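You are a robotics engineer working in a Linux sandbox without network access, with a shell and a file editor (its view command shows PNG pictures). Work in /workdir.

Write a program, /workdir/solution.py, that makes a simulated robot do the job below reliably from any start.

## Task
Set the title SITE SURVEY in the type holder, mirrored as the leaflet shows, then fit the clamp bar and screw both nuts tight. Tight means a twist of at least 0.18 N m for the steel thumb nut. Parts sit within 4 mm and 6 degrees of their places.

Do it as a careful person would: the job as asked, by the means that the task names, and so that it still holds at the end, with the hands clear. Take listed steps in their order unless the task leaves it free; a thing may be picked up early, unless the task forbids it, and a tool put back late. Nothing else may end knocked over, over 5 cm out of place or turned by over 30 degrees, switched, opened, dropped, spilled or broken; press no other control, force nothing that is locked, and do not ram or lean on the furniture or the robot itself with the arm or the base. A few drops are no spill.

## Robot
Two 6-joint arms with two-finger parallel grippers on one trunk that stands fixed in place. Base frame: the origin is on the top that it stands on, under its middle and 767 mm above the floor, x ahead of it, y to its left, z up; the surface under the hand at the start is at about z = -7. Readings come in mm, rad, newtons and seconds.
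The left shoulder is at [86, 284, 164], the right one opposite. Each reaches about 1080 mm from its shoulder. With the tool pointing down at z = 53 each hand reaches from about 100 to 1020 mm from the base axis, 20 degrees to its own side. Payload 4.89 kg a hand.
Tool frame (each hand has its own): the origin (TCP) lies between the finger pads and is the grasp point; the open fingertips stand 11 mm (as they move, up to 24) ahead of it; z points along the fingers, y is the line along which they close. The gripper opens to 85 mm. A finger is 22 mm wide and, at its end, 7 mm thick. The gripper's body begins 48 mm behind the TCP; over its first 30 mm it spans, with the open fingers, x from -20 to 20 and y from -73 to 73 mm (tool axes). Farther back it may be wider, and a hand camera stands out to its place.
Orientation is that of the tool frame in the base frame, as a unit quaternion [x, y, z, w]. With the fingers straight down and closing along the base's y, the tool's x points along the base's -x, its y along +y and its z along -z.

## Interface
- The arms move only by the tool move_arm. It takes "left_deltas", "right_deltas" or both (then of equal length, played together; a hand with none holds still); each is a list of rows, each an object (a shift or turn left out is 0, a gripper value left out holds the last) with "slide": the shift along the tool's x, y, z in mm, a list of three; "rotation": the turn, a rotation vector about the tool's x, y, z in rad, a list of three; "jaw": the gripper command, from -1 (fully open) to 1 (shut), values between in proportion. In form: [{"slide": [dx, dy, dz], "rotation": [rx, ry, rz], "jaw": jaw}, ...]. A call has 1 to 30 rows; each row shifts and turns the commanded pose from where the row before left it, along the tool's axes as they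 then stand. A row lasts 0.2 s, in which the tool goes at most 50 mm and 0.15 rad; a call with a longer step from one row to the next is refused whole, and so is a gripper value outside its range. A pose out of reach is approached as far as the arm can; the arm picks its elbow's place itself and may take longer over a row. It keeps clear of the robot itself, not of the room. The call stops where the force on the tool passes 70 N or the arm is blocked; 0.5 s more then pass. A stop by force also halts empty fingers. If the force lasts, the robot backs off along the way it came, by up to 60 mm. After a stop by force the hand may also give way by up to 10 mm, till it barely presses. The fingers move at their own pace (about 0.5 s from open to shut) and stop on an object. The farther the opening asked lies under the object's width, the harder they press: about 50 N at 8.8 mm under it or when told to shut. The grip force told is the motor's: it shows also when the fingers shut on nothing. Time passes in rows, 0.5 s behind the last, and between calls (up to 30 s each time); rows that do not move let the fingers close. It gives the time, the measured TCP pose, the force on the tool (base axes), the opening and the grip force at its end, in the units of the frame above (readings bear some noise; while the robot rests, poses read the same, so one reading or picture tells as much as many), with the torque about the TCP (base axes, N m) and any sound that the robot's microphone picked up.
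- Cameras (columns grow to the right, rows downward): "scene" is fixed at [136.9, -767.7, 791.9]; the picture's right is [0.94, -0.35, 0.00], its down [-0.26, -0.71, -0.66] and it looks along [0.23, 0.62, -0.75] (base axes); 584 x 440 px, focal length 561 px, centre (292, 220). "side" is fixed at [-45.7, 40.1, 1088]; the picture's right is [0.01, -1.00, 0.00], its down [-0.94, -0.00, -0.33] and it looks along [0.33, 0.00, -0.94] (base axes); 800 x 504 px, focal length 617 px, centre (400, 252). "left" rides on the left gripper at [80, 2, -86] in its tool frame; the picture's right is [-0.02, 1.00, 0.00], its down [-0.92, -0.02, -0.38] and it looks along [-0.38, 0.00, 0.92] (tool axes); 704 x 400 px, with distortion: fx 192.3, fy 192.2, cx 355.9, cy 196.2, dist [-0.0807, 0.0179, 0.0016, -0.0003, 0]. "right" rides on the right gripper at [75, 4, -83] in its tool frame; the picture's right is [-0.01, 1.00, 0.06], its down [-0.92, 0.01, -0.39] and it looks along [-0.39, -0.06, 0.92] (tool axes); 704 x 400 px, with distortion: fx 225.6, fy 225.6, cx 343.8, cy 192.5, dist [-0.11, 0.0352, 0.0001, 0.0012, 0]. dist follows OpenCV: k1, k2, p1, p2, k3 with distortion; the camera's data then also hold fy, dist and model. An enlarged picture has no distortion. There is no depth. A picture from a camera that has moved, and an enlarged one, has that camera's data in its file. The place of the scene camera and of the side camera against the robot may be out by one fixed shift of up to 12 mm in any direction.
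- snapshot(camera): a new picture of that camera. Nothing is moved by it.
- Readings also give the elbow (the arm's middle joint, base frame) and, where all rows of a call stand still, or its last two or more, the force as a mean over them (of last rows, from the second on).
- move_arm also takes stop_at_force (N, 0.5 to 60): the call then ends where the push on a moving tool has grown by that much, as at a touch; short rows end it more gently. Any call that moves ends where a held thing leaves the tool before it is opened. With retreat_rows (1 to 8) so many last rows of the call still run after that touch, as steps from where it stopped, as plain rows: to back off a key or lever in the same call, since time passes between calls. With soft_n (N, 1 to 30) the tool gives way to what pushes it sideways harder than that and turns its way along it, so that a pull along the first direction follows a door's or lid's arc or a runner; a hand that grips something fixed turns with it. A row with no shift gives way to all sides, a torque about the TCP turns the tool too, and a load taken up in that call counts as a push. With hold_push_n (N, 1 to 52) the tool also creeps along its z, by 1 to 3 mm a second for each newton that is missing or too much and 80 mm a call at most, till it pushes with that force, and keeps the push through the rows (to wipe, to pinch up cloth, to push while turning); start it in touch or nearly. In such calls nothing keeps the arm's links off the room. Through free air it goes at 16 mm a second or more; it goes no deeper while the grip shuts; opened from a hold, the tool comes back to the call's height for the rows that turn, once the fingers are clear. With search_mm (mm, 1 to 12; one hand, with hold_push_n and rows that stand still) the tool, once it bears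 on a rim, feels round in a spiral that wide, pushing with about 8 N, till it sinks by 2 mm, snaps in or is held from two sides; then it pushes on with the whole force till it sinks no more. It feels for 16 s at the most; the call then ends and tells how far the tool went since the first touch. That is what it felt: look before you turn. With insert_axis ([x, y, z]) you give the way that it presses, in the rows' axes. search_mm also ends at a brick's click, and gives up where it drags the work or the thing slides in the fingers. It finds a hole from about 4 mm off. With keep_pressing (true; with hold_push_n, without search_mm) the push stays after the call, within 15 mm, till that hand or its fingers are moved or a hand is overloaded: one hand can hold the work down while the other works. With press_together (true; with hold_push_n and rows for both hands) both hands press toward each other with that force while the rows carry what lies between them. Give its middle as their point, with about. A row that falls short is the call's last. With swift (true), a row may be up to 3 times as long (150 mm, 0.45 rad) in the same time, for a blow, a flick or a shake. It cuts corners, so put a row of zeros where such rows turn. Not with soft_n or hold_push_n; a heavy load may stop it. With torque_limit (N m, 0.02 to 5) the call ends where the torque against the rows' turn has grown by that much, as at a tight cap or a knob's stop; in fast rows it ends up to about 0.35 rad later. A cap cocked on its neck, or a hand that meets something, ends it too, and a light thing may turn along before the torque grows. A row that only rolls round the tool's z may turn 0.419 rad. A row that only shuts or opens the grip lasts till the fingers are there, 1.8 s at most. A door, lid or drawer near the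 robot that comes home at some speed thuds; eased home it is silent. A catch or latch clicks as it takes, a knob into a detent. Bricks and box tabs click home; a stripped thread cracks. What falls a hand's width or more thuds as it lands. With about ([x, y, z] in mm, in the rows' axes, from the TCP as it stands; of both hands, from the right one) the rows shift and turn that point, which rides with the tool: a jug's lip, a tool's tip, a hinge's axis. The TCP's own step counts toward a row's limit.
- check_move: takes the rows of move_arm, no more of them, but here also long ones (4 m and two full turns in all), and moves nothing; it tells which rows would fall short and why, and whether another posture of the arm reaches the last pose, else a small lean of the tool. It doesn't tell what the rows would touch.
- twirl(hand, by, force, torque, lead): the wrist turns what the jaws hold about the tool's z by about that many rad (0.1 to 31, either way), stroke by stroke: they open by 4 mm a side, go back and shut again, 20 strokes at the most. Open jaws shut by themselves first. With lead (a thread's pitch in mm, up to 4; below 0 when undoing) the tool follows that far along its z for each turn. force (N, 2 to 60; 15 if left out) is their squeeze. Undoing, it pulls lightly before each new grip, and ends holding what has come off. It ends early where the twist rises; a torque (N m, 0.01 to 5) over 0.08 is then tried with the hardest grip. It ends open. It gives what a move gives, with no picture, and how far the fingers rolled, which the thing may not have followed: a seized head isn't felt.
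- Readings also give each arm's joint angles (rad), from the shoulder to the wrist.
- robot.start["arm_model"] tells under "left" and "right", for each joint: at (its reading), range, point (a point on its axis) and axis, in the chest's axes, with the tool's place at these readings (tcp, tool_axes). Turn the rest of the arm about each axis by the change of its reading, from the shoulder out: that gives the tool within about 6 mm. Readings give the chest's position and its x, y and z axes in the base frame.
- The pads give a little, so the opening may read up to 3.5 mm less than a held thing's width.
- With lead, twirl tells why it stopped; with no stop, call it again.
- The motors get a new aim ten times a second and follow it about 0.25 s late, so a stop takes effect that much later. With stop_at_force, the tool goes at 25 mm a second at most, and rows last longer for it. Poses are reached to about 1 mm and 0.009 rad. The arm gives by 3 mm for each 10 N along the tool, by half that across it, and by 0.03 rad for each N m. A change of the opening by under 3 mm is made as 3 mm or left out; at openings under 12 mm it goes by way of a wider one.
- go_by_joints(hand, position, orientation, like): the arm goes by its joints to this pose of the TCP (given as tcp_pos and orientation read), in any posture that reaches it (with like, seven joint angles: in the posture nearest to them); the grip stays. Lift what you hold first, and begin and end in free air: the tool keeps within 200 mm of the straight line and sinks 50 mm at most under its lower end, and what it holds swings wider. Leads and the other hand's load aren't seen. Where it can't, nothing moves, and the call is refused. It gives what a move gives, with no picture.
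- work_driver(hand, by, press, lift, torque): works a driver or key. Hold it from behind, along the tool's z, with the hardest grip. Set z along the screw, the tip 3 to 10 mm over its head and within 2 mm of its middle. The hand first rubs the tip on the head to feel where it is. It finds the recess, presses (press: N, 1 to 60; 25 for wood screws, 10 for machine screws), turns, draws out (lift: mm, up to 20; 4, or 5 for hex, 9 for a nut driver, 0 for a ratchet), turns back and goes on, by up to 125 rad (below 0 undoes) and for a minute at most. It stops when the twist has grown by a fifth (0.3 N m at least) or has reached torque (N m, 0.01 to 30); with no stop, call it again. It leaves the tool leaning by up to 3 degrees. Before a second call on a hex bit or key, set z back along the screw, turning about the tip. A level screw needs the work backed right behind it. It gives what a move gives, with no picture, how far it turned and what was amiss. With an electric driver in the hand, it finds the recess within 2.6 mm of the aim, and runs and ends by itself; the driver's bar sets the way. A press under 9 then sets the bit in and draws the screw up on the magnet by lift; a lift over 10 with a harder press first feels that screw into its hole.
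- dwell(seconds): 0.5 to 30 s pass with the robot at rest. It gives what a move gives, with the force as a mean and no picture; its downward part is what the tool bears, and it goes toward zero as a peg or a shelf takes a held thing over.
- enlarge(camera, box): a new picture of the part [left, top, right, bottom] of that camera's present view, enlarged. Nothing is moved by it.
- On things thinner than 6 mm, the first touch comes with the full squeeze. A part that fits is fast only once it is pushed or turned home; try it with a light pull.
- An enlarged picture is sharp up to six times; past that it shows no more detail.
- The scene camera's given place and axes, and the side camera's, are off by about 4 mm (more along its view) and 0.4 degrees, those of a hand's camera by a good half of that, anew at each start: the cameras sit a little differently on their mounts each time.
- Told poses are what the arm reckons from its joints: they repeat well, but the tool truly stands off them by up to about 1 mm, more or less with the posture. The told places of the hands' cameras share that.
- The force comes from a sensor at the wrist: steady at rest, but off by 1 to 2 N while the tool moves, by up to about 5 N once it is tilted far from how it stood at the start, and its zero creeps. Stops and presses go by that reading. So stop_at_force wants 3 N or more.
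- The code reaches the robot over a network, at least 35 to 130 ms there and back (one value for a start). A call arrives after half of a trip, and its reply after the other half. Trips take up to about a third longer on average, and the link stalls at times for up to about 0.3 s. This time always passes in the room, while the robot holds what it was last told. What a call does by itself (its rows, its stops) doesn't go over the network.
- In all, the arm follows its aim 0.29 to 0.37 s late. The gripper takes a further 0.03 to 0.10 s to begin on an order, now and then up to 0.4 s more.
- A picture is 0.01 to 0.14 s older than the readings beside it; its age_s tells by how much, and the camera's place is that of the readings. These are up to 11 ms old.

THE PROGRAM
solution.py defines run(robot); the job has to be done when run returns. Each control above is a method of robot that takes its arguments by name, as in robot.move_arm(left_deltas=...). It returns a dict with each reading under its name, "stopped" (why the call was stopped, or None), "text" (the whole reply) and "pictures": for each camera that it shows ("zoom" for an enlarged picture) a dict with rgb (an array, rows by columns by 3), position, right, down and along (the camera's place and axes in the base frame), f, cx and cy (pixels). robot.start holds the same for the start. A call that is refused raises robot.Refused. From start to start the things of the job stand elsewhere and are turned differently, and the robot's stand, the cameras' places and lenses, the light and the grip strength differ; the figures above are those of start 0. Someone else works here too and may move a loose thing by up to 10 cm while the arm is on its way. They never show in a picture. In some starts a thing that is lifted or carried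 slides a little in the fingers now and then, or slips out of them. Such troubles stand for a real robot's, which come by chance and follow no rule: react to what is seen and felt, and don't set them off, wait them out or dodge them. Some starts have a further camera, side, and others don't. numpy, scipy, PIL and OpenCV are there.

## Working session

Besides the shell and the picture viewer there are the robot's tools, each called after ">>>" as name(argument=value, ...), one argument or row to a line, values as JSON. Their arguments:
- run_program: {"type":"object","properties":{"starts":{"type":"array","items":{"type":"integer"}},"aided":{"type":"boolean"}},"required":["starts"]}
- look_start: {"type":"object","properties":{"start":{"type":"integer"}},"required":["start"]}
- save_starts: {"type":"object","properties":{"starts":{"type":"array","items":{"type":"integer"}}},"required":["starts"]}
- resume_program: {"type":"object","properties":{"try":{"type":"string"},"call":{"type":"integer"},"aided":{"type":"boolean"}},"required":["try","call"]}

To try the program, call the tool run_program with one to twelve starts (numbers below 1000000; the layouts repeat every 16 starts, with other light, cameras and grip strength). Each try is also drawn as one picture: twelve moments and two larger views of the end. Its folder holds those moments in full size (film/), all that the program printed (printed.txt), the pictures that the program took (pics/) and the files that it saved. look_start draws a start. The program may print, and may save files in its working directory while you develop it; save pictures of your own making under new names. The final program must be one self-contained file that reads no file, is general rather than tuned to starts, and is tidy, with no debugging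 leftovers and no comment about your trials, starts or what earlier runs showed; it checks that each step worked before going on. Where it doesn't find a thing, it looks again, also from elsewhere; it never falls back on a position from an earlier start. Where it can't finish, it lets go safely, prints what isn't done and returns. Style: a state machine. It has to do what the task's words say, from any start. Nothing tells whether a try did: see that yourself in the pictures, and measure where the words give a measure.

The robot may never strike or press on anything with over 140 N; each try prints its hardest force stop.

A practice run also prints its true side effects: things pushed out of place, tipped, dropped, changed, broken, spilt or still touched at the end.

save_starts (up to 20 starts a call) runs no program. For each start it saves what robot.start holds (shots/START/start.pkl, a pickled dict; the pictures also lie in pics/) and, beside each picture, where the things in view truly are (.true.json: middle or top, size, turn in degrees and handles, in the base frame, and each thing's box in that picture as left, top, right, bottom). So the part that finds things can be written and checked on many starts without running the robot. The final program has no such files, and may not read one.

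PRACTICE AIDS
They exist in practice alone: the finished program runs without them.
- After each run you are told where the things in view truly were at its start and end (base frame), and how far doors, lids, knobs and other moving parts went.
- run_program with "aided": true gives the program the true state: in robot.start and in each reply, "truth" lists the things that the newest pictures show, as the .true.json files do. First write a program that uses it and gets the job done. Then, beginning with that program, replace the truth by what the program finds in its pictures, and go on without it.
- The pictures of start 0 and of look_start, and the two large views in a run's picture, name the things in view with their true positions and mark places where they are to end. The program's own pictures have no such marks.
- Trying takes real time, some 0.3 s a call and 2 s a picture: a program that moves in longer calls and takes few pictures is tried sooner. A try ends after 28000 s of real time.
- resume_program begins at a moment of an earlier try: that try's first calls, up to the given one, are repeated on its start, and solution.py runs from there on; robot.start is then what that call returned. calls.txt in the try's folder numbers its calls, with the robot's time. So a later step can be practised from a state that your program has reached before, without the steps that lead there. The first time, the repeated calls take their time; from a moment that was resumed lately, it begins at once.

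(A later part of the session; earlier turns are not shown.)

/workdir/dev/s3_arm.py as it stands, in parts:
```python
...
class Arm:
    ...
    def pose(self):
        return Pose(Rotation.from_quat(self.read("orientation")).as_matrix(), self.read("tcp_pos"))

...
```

>>> run_program(
  starts=[2,6,8,9,13,15,26,12],
  aided=true,
)

```text
start 2: the program ran to its end; ended at 1651 s after 1093 calls; force stops 0; side effects: none; picture: runs/017_start2/film.png
truly, at the start (base frame, mm): type holder middle [369.0, -101.0, 7.0], turned 176.0 degrees; brass letter s middle [307.0, 337.0, 11.0], turned -84.0 degrees; brass letter i middle [481.0, -230.0, 11.0], turned -85.0 degrees; brass letter t middle [459.0, 241.0, 5.0], turned -43.0 degrees; brass letter e middle [290.0, 129.0, 11.0], turned 107.0 degrees; brass space middle [393.0, -200.0, 9.0], turned 51.0 degrees; brass letter s middle [472.0, 183.0, 5.0], turned -20.0 degrees; brass letter u middle [201.0, 93.0, 2.0], turned -129.0 degrees; brass letter r middle [188.0, -256.0, 5.0], turned -143.0 degrees; brass letter v middle [163.0, 154.0, 5.0], turned -121.0 degrees; brass letter e middle [345.0, -247.0, 11.0], turned -30.0 degrees; brass letter y middle [326.0, 198.0, 11.0], turned 79.0 degrees; clamp bar middle [346.0, -420.0, 8.0], turned 120.0 degrees; steel thumb nut middle [290.0, -215.0, 5.0], turned -40.0 degrees; steel thumb nut middle [464.0, -295.0, 5.0], turned 108.0 degrees; brass letter l middle [446.0, -229.0, 12.0], turned -95.0 degrees
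truly, at the end (base frame, mm): type holder middle [365.0, -108.0, 7.0], turned 171.0 degrees; brass letter s middle [353.0, -114.0, 15.0], turned 171.0 degrees; brass letter i middle [305.0, -107.0, 15.0], turned 171.0 degrees; brass letter t middle [316.0, -109.0, 15.0], turned 171.0 degrees; brass letter e middle [413.0, -124.0, 15.0], turned 171.0 degrees; brass space middle [342.0, -112.0, 14.0], turned -9.0 degrees; brass letter s middle [294.0, -105.0, 15.0], turned 171.0 degrees; brass letter u middle [367.0, -116.0, 15.0], turned 171.0 degrees; brass letter r middle [383.0, -119.0, 15.0], turned 171.0 degrees; brass letter v middle [398.0, -121.0, 15.0], turned 171.0 degrees; brass letter e middle [330.0, -111.0, 15.0], turned 171.0 degrees; brass letter y middle [429.0, -126.0, 15.0], turned 171.0 degrees; clamp bar middle [367.0, -94.0, 16.0], turned 171.0 degrees; steel thumb nut middle [262.0, -78.0, 20.0], turned 168.0 degrees; steel thumb nut middle [472.0, -111.0, 20.0], turned -52.0 degrees; brass letter n middle [382.0, 315.0, 12.0], turned -86.0 degrees
truly, parts that move: old report foot prong turns from 0 (shut) to 90 (open) degrees: 90 at the start, 90 to 90 on the way, 90 at the end
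The space sits badly in the fingers and is taken anew.
The letter S sits badly in the fingers and is taken anew.
PICK: the left arm has no clear way.
PICK: the left arm has no clear way.
PUT_DOWN: the right arm fell short of its goal.
SET_PIECE: the letter V does not go down into the channel.
RECOVER: the right arm fell short of its goal.
The title is set and clamped.

start 6: the program ran to its end; ended at 1444 s after 870 calls; force stops 0; side effects: none; picture: runs/017_start6/film.png
truly, at the start (base frame, mm): type holder middle [356.0, 22.0, 11.0], turned -179.0 degrees; brass letter s middle [220.0, 346.0, 9.0], turned -124.0 degrees; brass letter i middle [481.0, -215.0, 15.0], turned -156.0 degrees; brass letter t middle [402.0, -307.0, 15.0], turned -121.0 degrees; brass letter e middle [481.0, 183.0, 15.0], turned -92.0 degrees; brass space middle [349.0, -306.0, 13.0], turned -41.0 degrees; brass letter s middle [341.0, 309.0, 15.0], turned -102.0 degrees; brass letter u middle [365.0, 416.0, 9.0], turned 135.0 degrees; brass letter r middle [382.0, -216.0, 15.0], turned -45.0 degrees; brass letter v middle [503.0, 252.0, 12.0], turned 135.0 degrees; brass letter e middle [431.0, 290.0, 15.0], turned -132.0 degrees; brass letter y middle [357.0, 187.0, 15.0], turned -42.0 degrees; clamp bar middle [186.0, -308.0, 14.0], turned 168.0 degrees; steel thumb nut middle [183.0, -150.0, 3.0], turned -72.0 degrees; steel thumb nut middle [381.0, -361.0, 9.0], turned -28.0 degrees; brass letter o middle [451.0, 201.0, 16.0], turned -93.0 degrees
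truly, at the end (base frame, mm): type holder middle [356.0, 21.0, 11.0], turned -179.0 degrees; brass letter s middle [345.0, 13.0, 20.0], turned -179.0 degrees; brass letter i middle [295.0, 12.0, 20.0], turned -179.0 degrees; brass letter t middle [307.0, 13.0, 20.0], turned -179.0 degrees; brass letter e middle [321.0, 13.0, 20.0], turned -179.0 degrees; brass space middle [333.0, 13.0, 18.0], turned 1.0 degrees; brass letter s middle [284.0, 12.0, 20.0], turned -179.0 degrees; brass letter u middle [360.0, 13.0, 20.0], turned -179.0 degrees; brass letter r middle [376.0, 14.0, 20.0], turned -179.0 degrees; brass letter v middle [392.0, 14.0, 20.0], turned -179.0 degrees; brass letter e middle [408.0, 14.0, 20.0], turned -179.0 degrees; brass letter y middle [424.0, 14.0, 20.0], turned -179.0 degrees; clamp bar middle [356.0, 35.0, 21.0], turned -179.0 degrees; steel thumb nut middle [247.0, 34.0, 24.0], turned -43.0 degrees; steel thumb nut middle [465.0, 37.0, 24.0], turned 141.0 degrees; brass letter n middle [457.0, 332.0, 14.0], turned -91.0 degrees
truly, parts that move: old report foot prong turns from 0 (shut) to 90 (open) degrees: 90 at the start, 90 to 90 on the way, 90 at the end; old report foot prong root turns from 0 (shut) to 75 (open) degrees: -0 at the start, -0 to -0 on the way, -0 at the end; old report foot locking tab slides from 0 (shut) to 36 (open) mm: 36 at the start, 36 to 36 on the way, 36 at the end; old report front cover spine turns from 0 (shut) to 90 (open) degrees: 92.1 at the start, 92.1 to 92.1 on the way, 92.1 at the end; old report foot prong shank turns from 0 (shut) to 80 (open) degrees: 0 at the start, 0 to 0 on the way, 0 at the end
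The title is set and clamped.

start 8: the program ran to its end; ended at 1391 s after 822 calls; force stops 0; side effects: none; picture: runs/017_start8/film.png
truly, at the start (base frame, mm): type holder middle [318.0, -25.0, 7.0], turned -46.0 degrees; brass letter s middle [386.0, -238.0, 11.0], turned 172.0 degrees; brass letter i middle [500.0, -332.0, 11.0], turned -67.0 degrees; brass letter t middle [307.0, 225.0, 11.0], turned -174.0 degrees; brass letter e middle [310.0, 323.0, 11.0], turned 2.0 degrees; brass space middle [340.0, 280.0, 9.0], turned -85.0 degrees; brass letter s middle [516.0, 307.0, 4.0], turned 130.0 degrees; brass letter u middle [219.0, 333.0, 4.0], turned -180.0 degrees; brass letter r middle [198.0, -290.0, 4.0], turned 122.0 degrees; brass letter v middle [469.0, 254.0, 11.0], turned 74.0 degrees; brass letter e middle [469.0, -271.0, 11.0], turned -102.0 degrees; brass letter y middle [265.0, 284.0, 11.0], turned -127.0 degrees; clamp bar middle [390.0, -422.0, 14.0], turned 167.0 degrees; steel thumb nut middle [426.0, -348.0, 4.0], turned -51.0 degrees; steel thumb nut middle [465.0, -379.0, 4.0], turned 116.0 degrees; type leaflet middle [667.0, -16.0, 117.0], turned -77.0 degrees
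truly, at the end (base frame, mm): type holder middle [317.0, -27.0, 7.0], turned -46.0 degrees; brass letter s middle [379.0, -79.0, 16.0], turned -46.0 degrees; brass letter i middle [370.0, -70.0, 16.0], turned -46.0 degrees; brass letter t middle [361.0, -60.0, 16.0], turned -46.0 degrees; brass letter e middle [283.0, 21.0, 16.0], turned -46.0 degrees; brass space middle [341.0, -39.0, 14.0], turned -46.0 degrees; brass letter s middle [332.0, -30.0, 16.0], turned -46.0 degrees; brass letter u middle [320.0, -18.0, 16.0], turned -46.0 degrees; brass letter r middle [308.0, -5.0, 16.0], turned -46.0 degrees; brass letter v middle [295.0, 8.0, 16.0], turned -46.0 degrees; brass letter e middle [350.0, -49.0, 16.0], turned -46.0 degrees; brass letter y middle [271.0, 33.0, 16.0], turned -46.0 degrees; clamp bar middle [306.0, -37.0, 17.0], turned -46.0 degrees; steel thumb nut middle [389.0, -125.0, 21.0], turned -21.0 degrees; steel thumb nut middle [221.0, 50.0, 21.0], turned -166.0 degrees; clamp board middle [374.0, -306.0, -1.0], turned -103.0 degrees
The space sits badly in the fingers and is taken anew.
PICK: the left arm stopped: stopped in row 4 (left hand): the held thing left the tool; the commanded pose is now the measured one.
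VERIFY: the clamp bar does not show in its seat.
The thumb nut sits badly in the fingers and is taken anew.
The title is set and clamped.

start 9: the program ran to its end; ended at 1062 s after 807 calls; force stops 0; side effects: none; picture: runs/017_start9/film.png
truly, at the start (base frame, mm): type holder middle [333.0, 59.0, 12.0], turned 33.0 degrees; brass letter s middle [173.0, 268.0, 15.0], turned -150.0 degrees; brass letter i middle [354.0, -105.0, 10.0], turned -156.0 degrees; brass letter t middle [233.0, 410.0, 15.0], turned -168.0 degrees; brass letter e middle [290.0, 443.0, 10.0], turned 117.0 degrees; brass space middle [251.0, -277.0, 14.0], turned -120.0 degrees; brass letter s middle [219.0, 265.0, 15.0], turned 180.0 degrees; brass letter u middle [410.0, 367.0, 10.0], turned 102.0 degrees; brass letter r middle [265.0, -363.0, 16.0], turned 168.0 degrees; brass letter v middle [285.0, 240.0, 15.0], turned -5.0 degrees; brass letter e middle [202.0, -270.0, 10.0], turned -76.0 degrees; brass letter y middle [206.0, 353.0, 15.0], turned -180.0 degrees; clamp bar middle [380.0, -317.0, 21.0], turned 8.0 degrees; steel thumb nut middle [403.0, -243.0, 9.0], turned -52.0 degrees; steel thumb nut middle [193.0, -209.0, 3.0], turned -101.0 degrees; punch lever middle [289.0, 809.0, 109.0], turned to -0.0 degrees (shut 0.0, open 25.0)
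truly, at the end (base frame, mm): type holder middle [334.0, 63.0, 12.0], turned 34.0 degrees; brass letter s middle [339.0, 76.0, 21.0], turned 34.0 degrees; brass letter i middle [383.0, 106.0, 21.0], turned 34.0 degrees; brass letter t middle [373.0, 98.0, 21.0], turned 34.0 degrees; brass letter e middle [360.0, 90.0, 21.0], turned 34.0 degrees; brass space middle [350.0, 83.0, 19.0], turned -146.0 degrees; brass letter s middle [393.0, 112.0, 21.0], turned 34.0 degrees; brass letter u middle [326.0, 68.0, 21.0], turned 34.0 degrees; brass letter r middle [480.0, -400.0, 10.0], turned -180.0 degrees; brass letter v middle [285.0, 240.0, 15.0], turned -5.0 degrees; brass letter e middle [202.0, -270.0, 10.0], turned -76.0 degrees; brass letter y middle [206.0, 353.0, 15.0], turned -180.0 degrees; clamp bar middle [380.0, -317.0, 21.0], turned 8.0 degrees; steel thumb nut middle [403.0, -243.0, 9.0], turned -52.0 degrees; steel thumb nut middle [193.0, -209.0, 3.0], turned -101.0 degrees; brass letter n middle [332.0, 380.0, 16.0], turned -84.0 degrees
truly, parts that move: punch lever turns from 0 (shut) to 25 (open) degrees: -0 at the start, -0 to -0 on the way, -0 at the end; old report foot prong turns from 0 (shut) to 90 (open) degrees: 90 at the start, 90 to 90 on the way, 90 at the end; old report foot prong root turns from 0 (shut) to 75 (open) degrees: -0 at the start, -0 to -0 on the way, -0 at the end
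PUT_DOWN: the left arm has no clear way.
PUT_DOWN: the left arm has no clear way.
PUT_DOWN: the left arm has no clear way.
PUT_DOWN: the left arm has no clear way.
Not in place: letter R, letter V, letter E, letter Y, clamp bar, thumb nut, thumb nut

start 13: the program ran to its end; ended at 1335 s after 1012 calls; force stops 0; side effects: none; picture: runs/017_start13/film.png
truly, at the start (base frame, mm): type holder middle [383.0, 25.0, 11.0], turned -119.0 degrees; brass letter s middle [195.0, 277.0, 8.0], turned -75.0 degrees; brass letter i middle [527.0, -369.0, 8.0], turned 45.0 degrees; brass letter t middle [211.0, 416.0, 8.0], turned 5.0 degrees; brass letter e middle [491.0, 218.0, 4.0], turned 49.0 degrees; brass space middle [272.0, -293.0, 12.0], turned -96.0 degrees; brass letter s middle [411.0, 446.0, 8.0], turned -107.0 degrees; brass letter u middle [483.0, 328.0, 8.0], turned 30.0 degrees; brass letter r middle [256.0, 161.0, 14.0], turned -98.0 degrees; brass letter v middle [422.0, -183.0, 14.0], turned -18.0 degrees; brass letter e middle [325.0, -299.0, 14.0], turned -67.0 degrees; brass letter y middle [195.0, 142.0, 8.0], turned 171.0 degrees; clamp bar middle [381.0, -387.0, 12.0], turned -86.0 degrees; steel thumb nut middle [405.0, -167.0, 8.0], turned 50.0 degrees; steel thumb nut middle [246.0, -195.0, 8.0], turned -55.0 degrees; pencil middle [633.0, 426.0, 76.0], turned 32.0 degrees
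truly, at the end (base frame, mm): type holder middle [383.0, 21.0, 11.0], turned -119.0 degrees; brass letter s middle [385.0, 7.0, 19.0], turned -119.0 degrees; brass letter i middle [359.0, -38.0, 19.0], turned -119.0 degrees; brass letter t middle [365.0, -27.0, 19.0], turned -119.0 degrees; brass letter e middle [220.0, -21.0, 8.0], turned -85.0 degrees; brass space middle [379.0, -4.0, 17.0], turned 61.0 degrees; brass letter s middle [354.0, -48.0, 19.0], turned -119.0 degrees; brass letter u middle [392.0, 20.0, 19.0], turned -119.0 degrees; brass letter r middle [400.0, 34.0, 19.0], turned -119.0 degrees; brass letter v middle [408.0, 49.0, 19.0], turned -119.0 degrees; brass letter e middle [373.0, -14.0, 19.0], turned -119.0 degrees; brass letter y middle [195.0, 142.0, 8.0], turned 171.0 degrees; clamp bar middle [381.0, -387.0, 12.0], turned -86.0 degrees; steel thumb nut middle [405.0, -167.0, 8.0], turned 50.0 degrees; steel thumb nut middle [246.0, -195.0, 8.0], turned -55.0 degrees; brass letter n middle [401.0, 380.0, 14.0], turned -80.0 degrees
truly, parts that move: old report foot prong turns from 0 (shut) to 90 (open) degrees: 90 at the start, 90 to 90 on the way, 90 at the end
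SET_PIECE: the left arm stopped: stopped in row 4 (left hand): the force on the tool changed by as much as was asked; the commanded pose now lies on the row's line, as far along as the tool got.
PICK: the fingers did not close on the letter S.
The letter I sits badly in the fingers and is taken anew.
PICK: the left arm stopped: stopped in row 4 (left hand): the held thing left the tool; the commanded pose is now the measured one.
PUT_DOWN: the right arm fell short of its goal.
RECOVER: the right arm fell short of its goal.
RECOVER: the right arm fell short of its goal.
RECOVER: the right arm fell short of its goal.
RECOVER: the right arm fell short of its goal.
RECOVER: the right arm fell short of its goal.
RECOVER: the right arm fell short of its goal.
RECOVER: the right arm fell short of its goal.
RECOVER: the right arm fell short of its goal.
RECOVER: the right arm fell short of its goal.
RECOVER: the right arm fell short of its goal.
RECOVER: the right arm fell short of its goal.
RECOVER: the right arm fell short of its goal.
Not in place: letter E, letter Y, clamp bar, thumb nut, thumb nut

start 15: the program ran to its end; ended at 1253 s after 751 calls; force stops 0; side effects: none; picture: runs/017_start15/film.png
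truly, at the start (base frame, mm): type holder middle [400.0, 60.0, 12.0], turned 157.0 degrees; brass letter s middle [338.0, 436.0, 16.0], turned 22.0 degrees; brass letter i middle [285.0, -300.0, 16.0], turned 133.0 degrees; brass letter t middle [480.0, -227.0, 16.0], turned -6.0 degrees; brass letter e middle [369.0, 235.0, 16.0], turned -95.0 degrees; brass space middle [250.0, -193.0, 14.0], turned -132.0 degrees; brass letter s middle [458.0, 394.0, 16.0], turned 11.0 degrees; brass letter u middle [433.0, 292.0, 16.0], turned -14.0 degrees; brass letter r middle [374.0, 391.0, 16.0], turned -159.0 degrees; brass letter v middle [283.0, 282.0, 16.0], turned -53.0 degrees; brass letter e middle [218.0, -208.0, 13.0], turned 119.0 degrees; brass letter y middle [426.0, 413.0, 16.0], turned 149.0 degrees; clamp bar middle [279.0, -346.0, 17.0], turned -6.0 degrees; steel thumb nut middle [278.0, -139.0, 9.0], turned -155.0 degrees; steel thumb nut middle [244.0, -242.0, 9.0], turned -86.0 degrees; type leaflet middle [657.0, -73.0, 142.0], turned -97.0 degrees
truly, at the end (base frame, mm): type holder middle [392.0, 63.0, 12.0], turned 157.0 degrees; brass letter s middle [378.0, 60.0, 21.0], turned 157.0 degrees; brass letter i middle [332.0, 81.0, 21.0], turned 157.0 degrees; brass letter t middle [343.0, 76.0, 21.0], turned 157.0 degrees; brass letter e middle [356.0, 70.0, 21.0], turned 157.0 degrees; brass space middle [368.0, 65.0, 19.0], turned 157.0 degrees; brass letter s middle [321.0, 85.0, 21.0], turned 157.0 degrees; brass letter u middle [392.0, 54.0, 21.0], turned 157.0 degrees; brass letter r middle [407.0, 48.0, 21.0], turned 157.0 degrees; brass letter v middle [422.0, 41.0, 21.0], turned 157.0 degrees; brass letter e middle [437.0, 35.0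, 21.0], turned 157.0 degrees; brass letter y middle [452.0, 28.0, 21.0], turned 157.0 degrees; clamp bar middle [399.0, 77.0, 21.0], turned -23.0 degrees; steel thumb nut middle [297.0, 120.0, 25.0], turned 28.0 degrees; steel thumb nut middle [500.0, 33.0, 25.0], turned 128.0 degrees; brass letter n middle [469.0, 366.0, 17.0], turned -106.0 degrees
PICK: the left arm has no clear way.
The title is set and clamped.

start 26: the program ran to its end; ended at 1525 s after 1284 calls; force stops 0; side effects: none; picture: runs/017_start26/film.png
truly, at the start (base frame, mm): type holder middle [451.0, 45.0, 11.0], turned -61.0 degrees; brass letter s middle [320.0, 372.0, 15.0], turned 24.0 degrees; brass letter i middle [197.0, -224.0, 8.0], turned -109.0 degrees; brass letter t middle [542.0, 280.0, 4.0], turned 171.0 degrees; brass letter e middle [370.0, 324.0, 15.0], turned -172.0 degrees; brass space middle [214.0, -109.0, 7.0], turned -126.0 degrees; brass letter s middle [289.0, 236.0, 15.0], turned -112.0 degrees; brass letter u middle [341.0, -283.0, 14.0], turned -176.0 degrees; brass letter r middle [519.0, -161.0, 7.0], turned -91.0 degrees; brass letter v middle [504.0, 353.0, 15.0], turned 166.0 degrees; brass letter e middle [450.0, 371.0, 15.0], turned -5.0 degrees; brass letter y middle [230.0, 238.0, 8.0], turned -168.0 degrees; clamp bar middle [467.0, -327.0, 17.0], turned 19.0 degrees; steel thumb nut middle [448.0, -267.0, 8.0], turned -56.0 degrees; steel thumb nut middle [332.0, -189.0, 8.0], turned -155.0 degrees; type leaflet middle [680.0, -32.0, 134.0], turned -98.0 degrees
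truly, at the end (base frame, mm): type holder middle [451.0, 45.0, 11.0], turned -61.0 degrees; brass letter s middle [320.0, 372.0, 15.0], turned 24.0 degrees; brass letter i middle [488.0, -5.0, 19.0], turned -61.0 degrees; brass letter t middle [482.0, 5.0, 19.0], turned -61.0 degrees; brass letter e middle [475.0, 18.0, 19.0], turned -61.0 degrees; brass space middle [214.0, -109.0, 7.0], turned -126.0 degrees; brass letter s middle [493.0, -15.0, 19.0], turned -61.0 degrees; brass letter u middle [341.0, -283.0, 14.0], turned -176.0 degrees; brass letter r middle [519.0, -161.0, 7.0], turned -91.0 degrees; brass letter v middle [504.0, 353.0, 15.0], turned 166.0 degrees; brass letter e middle [450.0, 371.0, 15.0], turned -5.0 degrees; brass letter y middle [230.0, 238.0, 8.0], turned -168.0 degrees; clamp bar middle [467.0, -327.0, 17.0], turned 19.0 degrees; steel thumb nut middle [448.0, -267.0, 8.0], turned -56.0 degrees; steel thumb nut middle [332.0, -189.0, 8.0], turned -155.0 degrees; cover letter middle [297.0, -569.0, -2.0], its own corners [[181.0, -701.0, -2.0], [397.0, -714.0, -2.0], [413.0, -436.0, -2.0], [198.0, -423.0, -3.0]], 100% lying open
truly, parts that move: old report foot prong turns from 0 (shut) to 90 (open) degrees: 90 at the start, 90 to 90 on the way, 90 at the end; old report foot prong root turns from 0 (shut) to 75 (open) degrees: -0 at the start, -0 to -0 on the way, -0 at the end; old report foot locking tab slides from 0 (shut) to 36 (open) mm: 36 at the start, 36 to 36 on the way, 36 at the end; old report foot prong tip turns from 0 (shut) to 80 (open) degrees: 0 at the start, 0 to 0 on the way, 0 at the end; old report foot prong shank turns from 0 (shut) to 80 (open) degrees: 0 at the start, 0 to 0 on the way, 0 at the end;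 old report front cover spine turns from 0 (shut) to 90 (open) degrees: 92.1 at the start, 92.1 to 92.1 on the way, 92.1 at the end; old report head prong tip turns from 0 (shut) to 80 (open) degrees: 0 at the start, 0 to 0 on the way, 0 at the end
PICK: the left arm has no clear way.
PICK: the left arm has no clear way.
RECHECK: the left arm has no clear way.
PUT_DOWN: the right arm stopped: stopped in row 5 (right hand): the held thing left the tool; the commanded pose is now the measured one.
Not in place: space, letter S, letter U, letter R, letter V, letter E, letter Y, clamp bar, thumb nut, thumb nut

start 12: the program ran to its end; ended at 2147 s after 1687 calls; force stops 0; side effects: th bar was dropped, not set down; picture: runs/017_start12/film.png
truly, at the start (base frame, mm): type holder middle [351.0, 3.0, 12.0], turned 161.0 degrees; brass letter s middle [464.0, 110.0, 15.0], turned 21.0 degrees; brass letter i middle [317.0, -438.0, 9.0], turned 151.0 degrees; brass letter t middle [278.0, 271.0, 15.0], turned -167.0 degrees; brass letter e middle [201.0, 117.0, 9.0], turned -81.0 degrees; brass space middle [410.0, -440.0, 8.0], turned -156.0 degrees; brass letter s middle [389.0, 145.0, 15.0], turned 44.0 degrees; brass letter u middle [363.0, -335.0, 15.0], turned -67.0 degrees; brass letter r middle [460.0, 202.0, 15.0], turned -58.0 degrees; brass letter v middle [232.0, 283.0, 9.0], turned 9.0 degrees; brass letter e middle [242.0, -198.0, 9.0], turned 105.0 degrees; brass letter y middle [352.0, 154.0, 15.0], turned -49.0 degrees; clamp bar middle [214.0, -387.0, 11.0], turned -106.0 degrees; steel thumb nut middle [382.0, -291.0, 9.0], turned 12.0 degrees; steel thumb nut middle [466.0, -176.0, 4.0], turned -73.0 degrees; type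 leaflet middle [655.0, -128.0, 140.0], turned -83.0 degrees
truly, at the end (base frame, mm): type holder middle [350.0, 2.0, 12.0], turned 160.0 degrees; brass letter s middle [337.0, -1.0, 20.0], turned 160.0 degrees; brass letter i middle [292.0, 15.0, 20.0], turned 160.0 degrees; brass letter t middle [303.0, 11.0, 20.0], turned 160.0 degrees; brass letter e middle [316.0, 7.0, 20.0], turned 160.0 degrees; brass space middle [327.0, 3.0, 18.0], turned 160.0 degrees; brass letter s middle [282.0, 19.0, 20.0], turned 160.0 degrees; brass letter u middle [351.0, -6.0, 20.0], turned 160.0 degrees; brass letter r middle [365.0, -11.0, 20.0], turned 160.0 degrees; brass letter v middle [380.0, -16.0, 20.0], turned 160.0 degrees; brass letter e middle [394.0, -21.0, 20.0], turned 160.0 degrees; brass letter y middle [409.0, -27.0, 20.0], turned 160.0 degrees; clamp bar middle [297.0, -168.0, 7.0], turned 136.0 degrees; steel thumb nut middle [382.0, -291.0, 9.0], turned 12.0 degrees; steel thumb nut middle [466.0, -176.0, 4.0], turned -73.0 degrees; punch lever middle [361.0, 670.0, 110.0], turned to -0.0 degrees (shut 0.0, open 25.0)
truly, parts that move: punch lever turns from 0 (shut) to 25 (open) degrees: -0 at the start, -0 to -0 on the way, -0 at the end; old report foot prong turns from 0 (shut) to 90 (open) degrees: 91.4 at the start, 91.4 to 91.4 on the way, 91.4 at the end; old report foot prong root turns from 0 (shut) to 75 (open) degrees: -0 at the start, -0 to -0 on the way, -0 at the end; old report head locking tab slides from 0 (shut) to 36 (open) mm: 36 at the start, 36 to 36 on the way, 36 at the end
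PICK: the letter Y is not where it was.
PUT_DOWN: the right arm stopped: stopped in row 9 (right hand): the held thing left the tool; the commanded pose is now the measured one.
PICK: the fingers did not close on the clamp bar.
PICK: the fingers did not close on the clamp bar.
PICK: the fingers did not close on the clamp bar.
PICK: the fingers did not close on the clamp bar.
PICK: the fingers did not close on the clamp bar.
PICK: the fingers did not close on the clamp bar.
PICK: the right arm stopped: stopped in row 2 (right hand): the held thing left the tool; the commanded pose is now the measured one.
PICK: the clamp bar is not where it was.
PICK: the fingers did not close on the clamp bar.
PICK: the fingers did not close on the clamp bar.
PICK: the fingers did not close on the clamp bar.
PICK: the fingers did not close on the clamp bar.
Not in place: clamp bar, thumb nut, thumb nut
```

```bash
cd /workdir
cat > dev/tg.sh <<'EOF'
#!/bin/bash
# tg.sh run pattern before after [max]
grep -m ${5:-1} -B$3 -A$4 -- "$2" /workdir/runs/$1/trace.txt | sed -E 's/ +/ /g; s/\[ /[/g; s/ \]/]/g; s/the commanded pose.*//' | cut -c1-${W:-210}
EOF
chmod +x dev/tg.sh; dev/tg.sh 017_start13 "PUT_DOWN: the right arm fell" 16 8; echo; dev/tg.sh 017_start2 "PUT_DOWN: the right arm fell" 6 8;  echo; dev/tg.sh 017_start2 "does not go down" 14 8
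```

```text
1264.3 PICK 9 call 972 cpu 163
1264.3 grasp 'E' at [427. -36.1 4.6] yaw 157.3 up [-1. -0. -0.] sc 0.994 score 0.97 right rest [0. 0. 1.] lean 37 roll 59 play 6 room 4.62 rough 0.77
1284.0 mv r 26 [421. -75.4 59.] err [0.09 -1.49 0.13 -0.1 -0.37 -0.35] F [-0.4 0.2 1.4]
1284.0 track #178 [274] 'E' 0.99 [0. -0.27 2.6 -0.12 0. -0.] 0.33
1285.2 mv r 1 [420.5 -66. 42.8] err [0.46 0.58 0.13 -0.21 0.35 0.03] F [0.2 -0.5 1.5]
1287.0 mv r 5 [423.6 -50.7 22.9] err [-0.03 0.38 0.41 0.19 -0.2 0.35] F [-0.1 0.1 2.]
1288.5 grip 8.86 20.80
1290.0 mv r 4 [423.7 -50.5 68.] err [-0.17 -0.06 0.13 -0.15 0.01 0.05] F [-0.2 0.4 1.] off [72.55 54.53 42.06]
1290.0 PUT_DOWN 9 call 979 cpu 175
1294.8 mv r 17 [219.9 -2.2 65.] err [0.42 -0.28 0.41 -0.02 -0.06 -0.22] F [0.9 0.2 -1.5] off [169.04 -129.98 34.15]
1294.8 track #179 [275] 'E' 0.98 [0.63 -0.24 -1.24 0.12 -0.05 -0.11] 0.27
1296.9 call 983 move_arm right hand out of reach, approached as far as the arm can: row 6 (row 6: the arm would meet the other arm; short by 5.0 mm and 0.0 rad)
1296.9 mv r 6 [219.9 -1.3 40.] err [4.03 -0.05 -2.7 0.18 -0.01 0.23] F [0.1 -0.3 -1.5] off [168.84 -130.19 7.91]
1301.6 touch False [-0.07 -0.38 22.94] [0. -0.5 -1.4]
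1302.9 grip 29.86 29.60
1303.9 call 986 move_arm right hand out of reach, approached as far as the arm can: row 1 (row 1: the arm would meet the other arm; short by 11.0 mm and 0.0 rad)
1303.9 !! PUT_DOWN: the right arm fell short of its goal.
1303.9 RECOVER 9 call 986 cpu 176
1305.0 grip 33.60 33.60
1305.9 call 988 move_arm right hand out of reach, approached as far as the arm can: row 1 (row 1: the arm would meet the other arm; short by 11.0 mm and 0.0 rad)
1305.9 !! RECOVER: the right arm fell short of its goal.
1305.9 RECOVER 9 call 988 cpu 176
1307.0 grip 37.60 37.60
1308.0 call 990 move_arm right hand out of reach, approached as far as the arm can: row 1 (row 1: the arm would meet the other arm; short by 11.0 mm and 0.0 rad)
1308.0 !! RECOVER: the right arm fell short of its goal.

 919.6 mv r 4 [179.9 -245.9 66.4] err [0.07 -0.12 1.2 0.03 0.02 0.1] F [1.3 0.8 -0.9] off [186.44 160.01 33.41]
 919.6 PUT_DOWN 7 call 758 cpu 129
 922.0 mv r 7 [293.6 31.3 68.9] err [-0.98 0.63 -0.96 0.31 0.4 -0.14] F [1.1 0.6 -0.7] off [95.31 -124.02 35.82]
 922.0 locate #144 [202] 'R' at [302.3 16.2 43.4] yaw -150.1 up [0.01 -0.38 0.92] sc 0.949 score 1.00 [0.41 0.5 -7. -22.23 -0. 0.]
 922.0 track #145 [202] 'R' 1.00 [0.41 0.5 -7. -22.23 -0. 0.] 0.21
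 923.6 call 762 move_arm right hand out of reach, approached as far as the arm can: row 4 (row 4: the arm would meet the other arm; short by 4.0 mm and 0.052 rad)
 923.6 !! PUT_DOWN: the right arm fell short of its goal.
 923.6 RECOVER 7 call 762 cpu 130
 924.6 mv r 2 [290.7 35.3 84.6] err [0.04 -0.45 0. 0.18 0.06 0.03] F [1.7 -0.1 -0.6] off [95.31 -123.13 46.99]
 924.6 PUT_DOWN 7 call 763 cpu 130
 927.3 mv r 6 [397.5 13.1 66.8] err [0.04 0.2 -0.13 0.04 0.07 -0.08] F [1.5 0.2 -1.1] off [-25.39 -113.07 34.56]
 927.3 track #146 [203] 'R' 0.89 [-0.06 1.09 -0.08 -0.17 -0.17 -0.03] 0.19
 929.4 mv r 7 [397. 13.6 34.8] err [0.64 0.53 0.8 0.07 -0.25 -0.1] F [1.7 -0.4 -0.2] off [-26.1 -113.07 2.72]
 932.3 call 768 move_arm stopped in row 11 (right hand): the force on the tool changed by as much as was asked; 
 932.3 touch True [0.17 0.19 7.13] [-0.1 -2.7 6.1]

 986.6 mv r 5 [164.2 156.7 32.5] err [-0.22 0.14 -0.41 0.31 -0.09 -0.12] F [0.9 -0.6 0.1]
 987.9 grip 7.93 20.00
 989.1 mv r 3 [163.8 156.5 77.2] err [0.38 0.24 0.4 0.1 0.06 -0.] F [0.8 0. -0.5] off [257.08 -247.62 35.44]
 989.1 SET_PIECE 8 call 815 cpu 134
 991.7 mv r 9 [444.6 -115.8 85.6] err [0.34 -0.88 1.27 0.02 0.25 0.36] F [1.5 -0.2 -0.2] off [-39.5 0.79 43.85]
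 991.7 locate #157 [216] 'holder' at [367.5 -101.4 10.2] yaw 176.0 up [0. 0. 1.] sc 0.949 score 0.75 [-0.79 -0.74 0. 0. 0. 0.01]
 991.7 track #158 [216] 'holder' 0.75 [-0.79 -0.73 0. 0. 0. 0.03]
 993.0 mv r 1 [408.5 -110.5 73.8] err [0.51 -0.08 -0.03 -0.11 -0.09 -0.19] F [0.8 0. -0.1] off [-2.54 -1.27 32.02]
 993.0 track #159 [217] 'V' 0.76 [2.32 -0.76 -0.22 -0.03 -0.56 -0.22] 0.15
 994.8 mv r 5 [409.2 -111.5 53.3] err [-0.58 -0.31 0.53 0.07 -0.11 0.03] F [1.4 0. -0.4] off [-1.36 -0.94 11.24]
 996.8 mv r 7 [408.9 -111.9 46.3] err [-0.36 0.85 -3.05 0.19 0. 0.03] F [0.3 -1.3 5.5] off [-1.02 -0.45 4.25]
 997.6 mv r 1 [408.5 -112. 46.3] err [-1.28 0.42 -3.63 -0.16 -0.21 -0.08] F [2.8 -1. 14.3] off [-0.76 -0.54 4.23]
 998.5 mv r 1 [407.7 -112.1 46.3] err [-0.48 0.27 -3.64 -0.16 -0.21 -0.08] F [3.7 0. 21.6] off [0.03 -0.38 4.23]
 999.3 mv r 1 [407.9 -111.9 46.2] err [-0.67 0.48 -3.54 0.2 0.12 -0.09] F [3.9 -1.3 31.7] off [0.05 -0.36 4.16]
 999.3 !! SET_PIECE: the letter V does not go down into the channel.
 999.3 RECOVER 8 call 825 cpu 134
1000.6 !! RECOVER: the right arm fell short of its goal.
1000.6 RECOVER 8 call 826 cpu 134
1001.4 mv r 1 [404.6 -113.3 87.1] err [-0.1 0. -0.43 0. 0. 0.] F [0.8 -0.3 -0.7] off [3.4 1.27 45.08]
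1001.4 PUT_DOWN 8 call 827 cpu 134
1003.0 mv r 3 [426.6 19.8 76.5] err [-0.56 0.38 0.12 -0.01 0.25 -0.01] F [1. -0.9 0.1] off [-9.36 -132.75 34.47]
1003.0 locate #160 [218] 'V' at [423.6 19.6 45.8] yaw -180.0 up [-0.05 -0. 1.] sc 0.949 score 0.93 [-3.67 0.79 -4.06 -0. 2.92 0.]
1003.0 track #161 [218] 'V' 0.93 [-3.67 0.79 -4.06 -0. 2.92 0.] 0.15
```

```bash
cd /workdir; dev/tg.sh 017_start9 "PICK 7 " 0 30 | grep -v "mv \|grip"; echo; grep -n "identify\|SURVEY" runs/017_start26/trace.txt | sed -E 's/ +/ /g; s/\[ /[/g; s/ \]/]/g' | awk '!/score 0.[6789]. 0.[2-9]/' | cut -c1-150 | head -50
```

```text
 711.1 PICK 7 call 523 cpu 95
 711.1 grasp 'R' at [264.4 -363. 14.9] yaw 167.3 up [0. -0. 1.] sc 1.043 score 0.94 right rest [0. 0. 1.] lean 20 roll -106 play 14 room 3.07 rough 0.91
 719.2 track #107 [147] 'R' 1.00 [-0.32 0.56 -0. -0. -0. 1.24] 0.42
 725.4 PUT_DOWN 7 call 532 cpu 96
 727.5 track #108 [148] 'R' 0.96 [-0.24 1.52 -0.84 0.49 0.05 0.14] 0.26
 733.2 call 537 move_arm stopped in row 15 (right hand): the force on the tool changed by as much as was asked; 
 733.2 touch True [-0.57 -0.11 4.2] [-0.6 1.3 -1.2]
 736.1 RECHECK 7 call 539 cpu 97
 740.7 identify #109 [149, 150] 'R' at [479.6 -398. 9.3] yaw -179.7 up [0. -0. 1.] sc 1.043 score 0.84 0.31
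 740.7 CHOOSE 7 call 545 cpu 98
 740.7 PICK 7 call 545 cpu 98
 740.7 grasp 'R' at [479.6 -398. 9.3] yaw -179.7 up [0. -0. 1.] sc 1.043 score 0.84 right rest [0. 0. 1.] lean 0 roll -74 play 14 room 25.00 rough 0.00
 744.9 locate #110 [151] 'R' at [479.6 -398.2 9.3] yaw 180.0 up [-0. -0. 1.] sc 1.043 score 0.88 [0.02 0.21 0. -0. 0. -0.35]
 744.9 track #111 [151] 'R' 0.88 [0.02 0.21 0. -0. 0. -0.33] 0.41

4: 5.5 SURVEY 0 call 2 cpu 1
43: 120.0 identify #5 [44, 45] ' ' at [285.7 -313.8 10.2] yaw 177.9 up [0.04 1. 0.04] sc 0.984 score 0.58 0.00
45: 125.0 identify #6 [44, 45, 46] ' ' at [290.6 -323.3 0.9] yaw -0.3 up [0. 1. 0.] sc 0.984 score 0.54 0.00
47: 129.0 identify #7 [44, 45, 46, 47] ' ' at [290.6 -323.1 0.7] yaw -0.8 up [0. -0. 1.] sc 0.984 score 0.47 0.00
62: 167.6 identify #12 [56, 57] ' ' at [214.4 -108.6 8.] yaw -125.8 up [-0. 0. 1.] sc 0.984 score 0.95 0.00
64: 171.4 identify #13 [56, 57, 58] ' ' at [214.4 -108.6 7.9] yaw -125.7 up [0. -0. 1.] sc 0.984 score 0.74 0.00
66: 175.4 identify #14 [56, 57, 58, 59] ' ' at [214.1 -108.5 8.1] yaw -125.7 up [-0. -0. 1.] sc 0.984 score 0.74 0.00
76: 198.8 identify #17 [64, 65] 'N' at [470.7 240.2 14.8] yaw -1.6 up [1. 0. -0.] sc 0.934 score 0.84 -0.10
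81: 211.8 identify #19 [67, 68] 'R' at [542.2 280.6 5.] yaw -103.9 up [-1. -0. -0.] sc 0.984 score 0.84 -0.03
83: 216.2 identify #20 [67, 68, 69] 'T' at [541.9 280.6 4.8] yaw 173.4 up [1. -0. 0.] sc 0.984 score 0.91 0.08
85: 219.8 identify #21 [67, 68, 69, 70] 'T' at [541.8 280.6 4.9] yaw 109.6 up [1. 0. 0.] sc 0.984 score 0.89 0.10
97: 246.9 identify #25 [77, 78] 'S' at [319.8 372.2 14.5] yaw 24.5 up [-0. -0. 1.] sc 0.984 score 1.00 0.41
104: 261.5 identify #27 [81, 82] 'I' at [498.5 -513.6 7.4] yaw -147.3 up [1. -0. -0.] sc 0.984 score 0.63 -0.01
106: 265.5 identify #28 [81, 82, 83] 'Y' at [498.3 -513.1 -2.1] yaw -173.3 up [-1. -0.06 0.01] sc 0.984 score 0.76 -0.07
108: 274.4 identify #29 [81, 82, 83, 84] ' ' at [499.1 -513.6 2.9] yaw -28.4 up [0.99 0.13 -0.06] sc 0.984 score 0.66 0.00
111: 282.6 identify #30 [85, 86] ' ' at [494. -19.3 21.1] yaw 130.4 up [0.94 -0.07 0.34] sc 0.984 score 0.68 0.00
113: 287.8 identify #31 [85, 86, 87] ' ' at [490.6 -12. 17.8] yaw 46.7 up [1. 0. 0.] sc 0.984 score 0.43 0.00
116: 296.6 identify #32 [88, 89] ' ' at [560.6 -524. 7.3] yaw -95.6 up [0.58 -0. 0.81] sc 0.984 score 0.70 0.00
118: 300.4 identify #33 [88, 89, 90] ' ' at [585.3 -522.9 3.4] yaw 54.8 up [-1. -0.03 0.05] sc 0.984 score 0.70 0.00
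120: 304.1 identify #34 [88, 89, 90, 91] ' ' at [584.9 -522. 5.4] yaw 81.6 up [-0.96 -0.01 0.26] sc 0.984 score 0.68 0.00
123: 315.3 identify #35 [92, 93] ' ' at [606.6 -530.3 -3.3] yaw -95.8 up [-0.21 -0.01 0.98] sc 0.984 score 0.65 0.00
125: 319.9 identify #36 [92, 93, 94] ' ' at [603. -530. -3.] yaw 83.7 up [0.19 0.98 -0.02] sc 0.984 score 0.56 0.00
127: 323.4 identify #37 [92, 93, 94, 95] ' ' at [589.9 -518.2 -8.1] yaw -102.7 up [-1. 0.01 -0.06] sc 0.984 score 0.58 0.00
130: 329.3 identify #38 [96, 97] ' ' at [561.4 -517.1 -1.8] yaw -95.7 up [-0.24 0.01 0.97] sc 0.984 score 0.74 0.00
132: 333.3 identify #39 [96, 97, 98] 'I' at [561. -524.1 -1.4] yaw 83.8 up [0.23 0.97 -0.01] sc 0.984 score 0.71 -0.01
134: 342.8 identify #40 [96, 97, 98, 99] ' ' at [555.6 -523.8 -1.5] yaw -96.2 up [-0.25 -0.01 0.97] sc 0.984 score 0.65 0.00
137: 348.8 identify #41 [100, 101] ' ' at [639.8 -527.4 21.6] yaw -95.6 up [-0.41 0.03 0.91] sc 0.984 score 0.67 0.00
139: 353.6 identify #42 [100, 101, 102] ' ' at [645.1 -525.2 -1.3] yaw 84.3 up [-0.9 0. 0.43] sc 0.984 score 0.65 0.00
141: 357.2 identify #43 [100, 101, 102, 103] ' ' at [642.7 -528.2 8.7] yaw -95.7 up [-0.23 0. 0.97] sc 0.984 score 0.59 0.00
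144: 369.1 identify #44 [104, 105] 'Y' at [500.5 -511.4 2.] yaw 93.0 up [-0.98 -0.19 0.03] sc 0.984 score 0.66 -0.06
146: 373.1 identify #45 [104, 105, 106] ' ' at [504.8 -508.9 -8.5] yaw 17.1 up [-0.97 -0.11 -0.23] sc 0.984 score 0.52 0.00
255: 494.1 identify #58 [125, 126] ' ' at [297.5 -131.6 -5.3] yaw -91.0 up [0. -0. 1.] sc 0.984 score 0.40 0.00
262: 510.0 SURVEY 1 call 426 cpu 103
285: 561.1 identify #61 [161, 162] 'Y' at [530.3 281.4 20.9] yaw -8.9 up [0.08 -0.04 -1.] sc 0.984 score 0.59 -0.09
287: 568.8 identify #62 [161, 162, 163] 'R' at [541.4 280.6 5.2] yaw 120.3 up [-1. 0. -0.] sc 0.984 score 0.79 0.01
289: 573.1 identify #63 [161, 162, 163, 164] 'R' at [541.8 280.6 4.6] yaw 36.9 up [1. 0. -0.] sc 0.984 score 0.77 0.00
293: 583.5 identify #64 [165, 166] 'I' at [285.9 -320.9 8.] yaw -1.6 up [-0.05 1. 0.03] sc 0.984 score 0.64 0.03
295: 592.8 identify #65 [165, 166, 167] ' ' at [289.9 -319.3 12.] yaw 177.8 up [0. 1. 0.] sc 0.984 score 0.57 0.00
297: 596.4 identify #66 [165, 166, 167, 168] ' ' at [290.6 -319.6 12.1] yaw 179.1 up [0. 1. -0.] sc 0.984 score 0.50 0.00
305: 616.2 identify #68 [171, 172] ' ' at [531.1 -516.9 4.6] yaw -96.0 up [0. 0. 1.] sc 0.984 score 0.80 0.00
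307: 620.4 identify #69 [171, 172, 173] ' ' at [531.3 -517. 4.5] yaw -95.9 up [0. 0. 1.] sc 0.984 score 0.66 0.00
309: 630.0 identify #70 [171, 172, 173, 174] ' ' at [531.3 -516.9 4.5] yaw 84.5 up [-0. -1. -0.] sc 0.984 score 0.57 0.00
313: 640.8 identify #71 [175, 176] 'Y' at [469.8 240.2 14.] yaw 172.9 up [0. 0. -1.] sc 0.984 score 0.81 -0.09
318: 659.3 identify #73 [178, 179] ' ' at [439.2 128.8 18.3] yaw 29.6 up [-0. -1. -0.] sc 0.984 score 0.58 0.00
320: 664.7 identify #74 [178, 179, 180] 'Y' at [421.8 120. 24.2] yaw 118.0 up [0. -0.19 -0.98] sc 0.984 score 0.42 -0.05
327: 682.6 identify #76 [183, 184] ' ' at [619.9 -526.2 0.] yaw -95.9 up [-0. 0. 1.] sc 0.984 score 0.67 0.00
329: 690.5 identify #77 [183, 184, 185] ' ' at [614.7 -525.6 -2.1] yaw 84.6 up [-0. -1. -0.] sc 0.984 score 0.61 0.00
331: 694.5 identify #78 [183, 184, 185, 186] ' ' at [620.2 -526.1 -0.8] yaw 84.1 up [-0. 0. 1.] sc 0.984 score 0.63 0.00
379: 755.9 identify #88 [194, 195] 'T' at [260.8 119.9 5.1] yaw 77.6 up [-1. 0. 0.] sc 0.984 score 0.95 0.08
381: 764.8 identify #89 [194, 195, 196] 'T' at [260.8 120.2 5.] yaw 32.7 up [1. 0. -0.] sc 0.984 score 0.93 0.07
```

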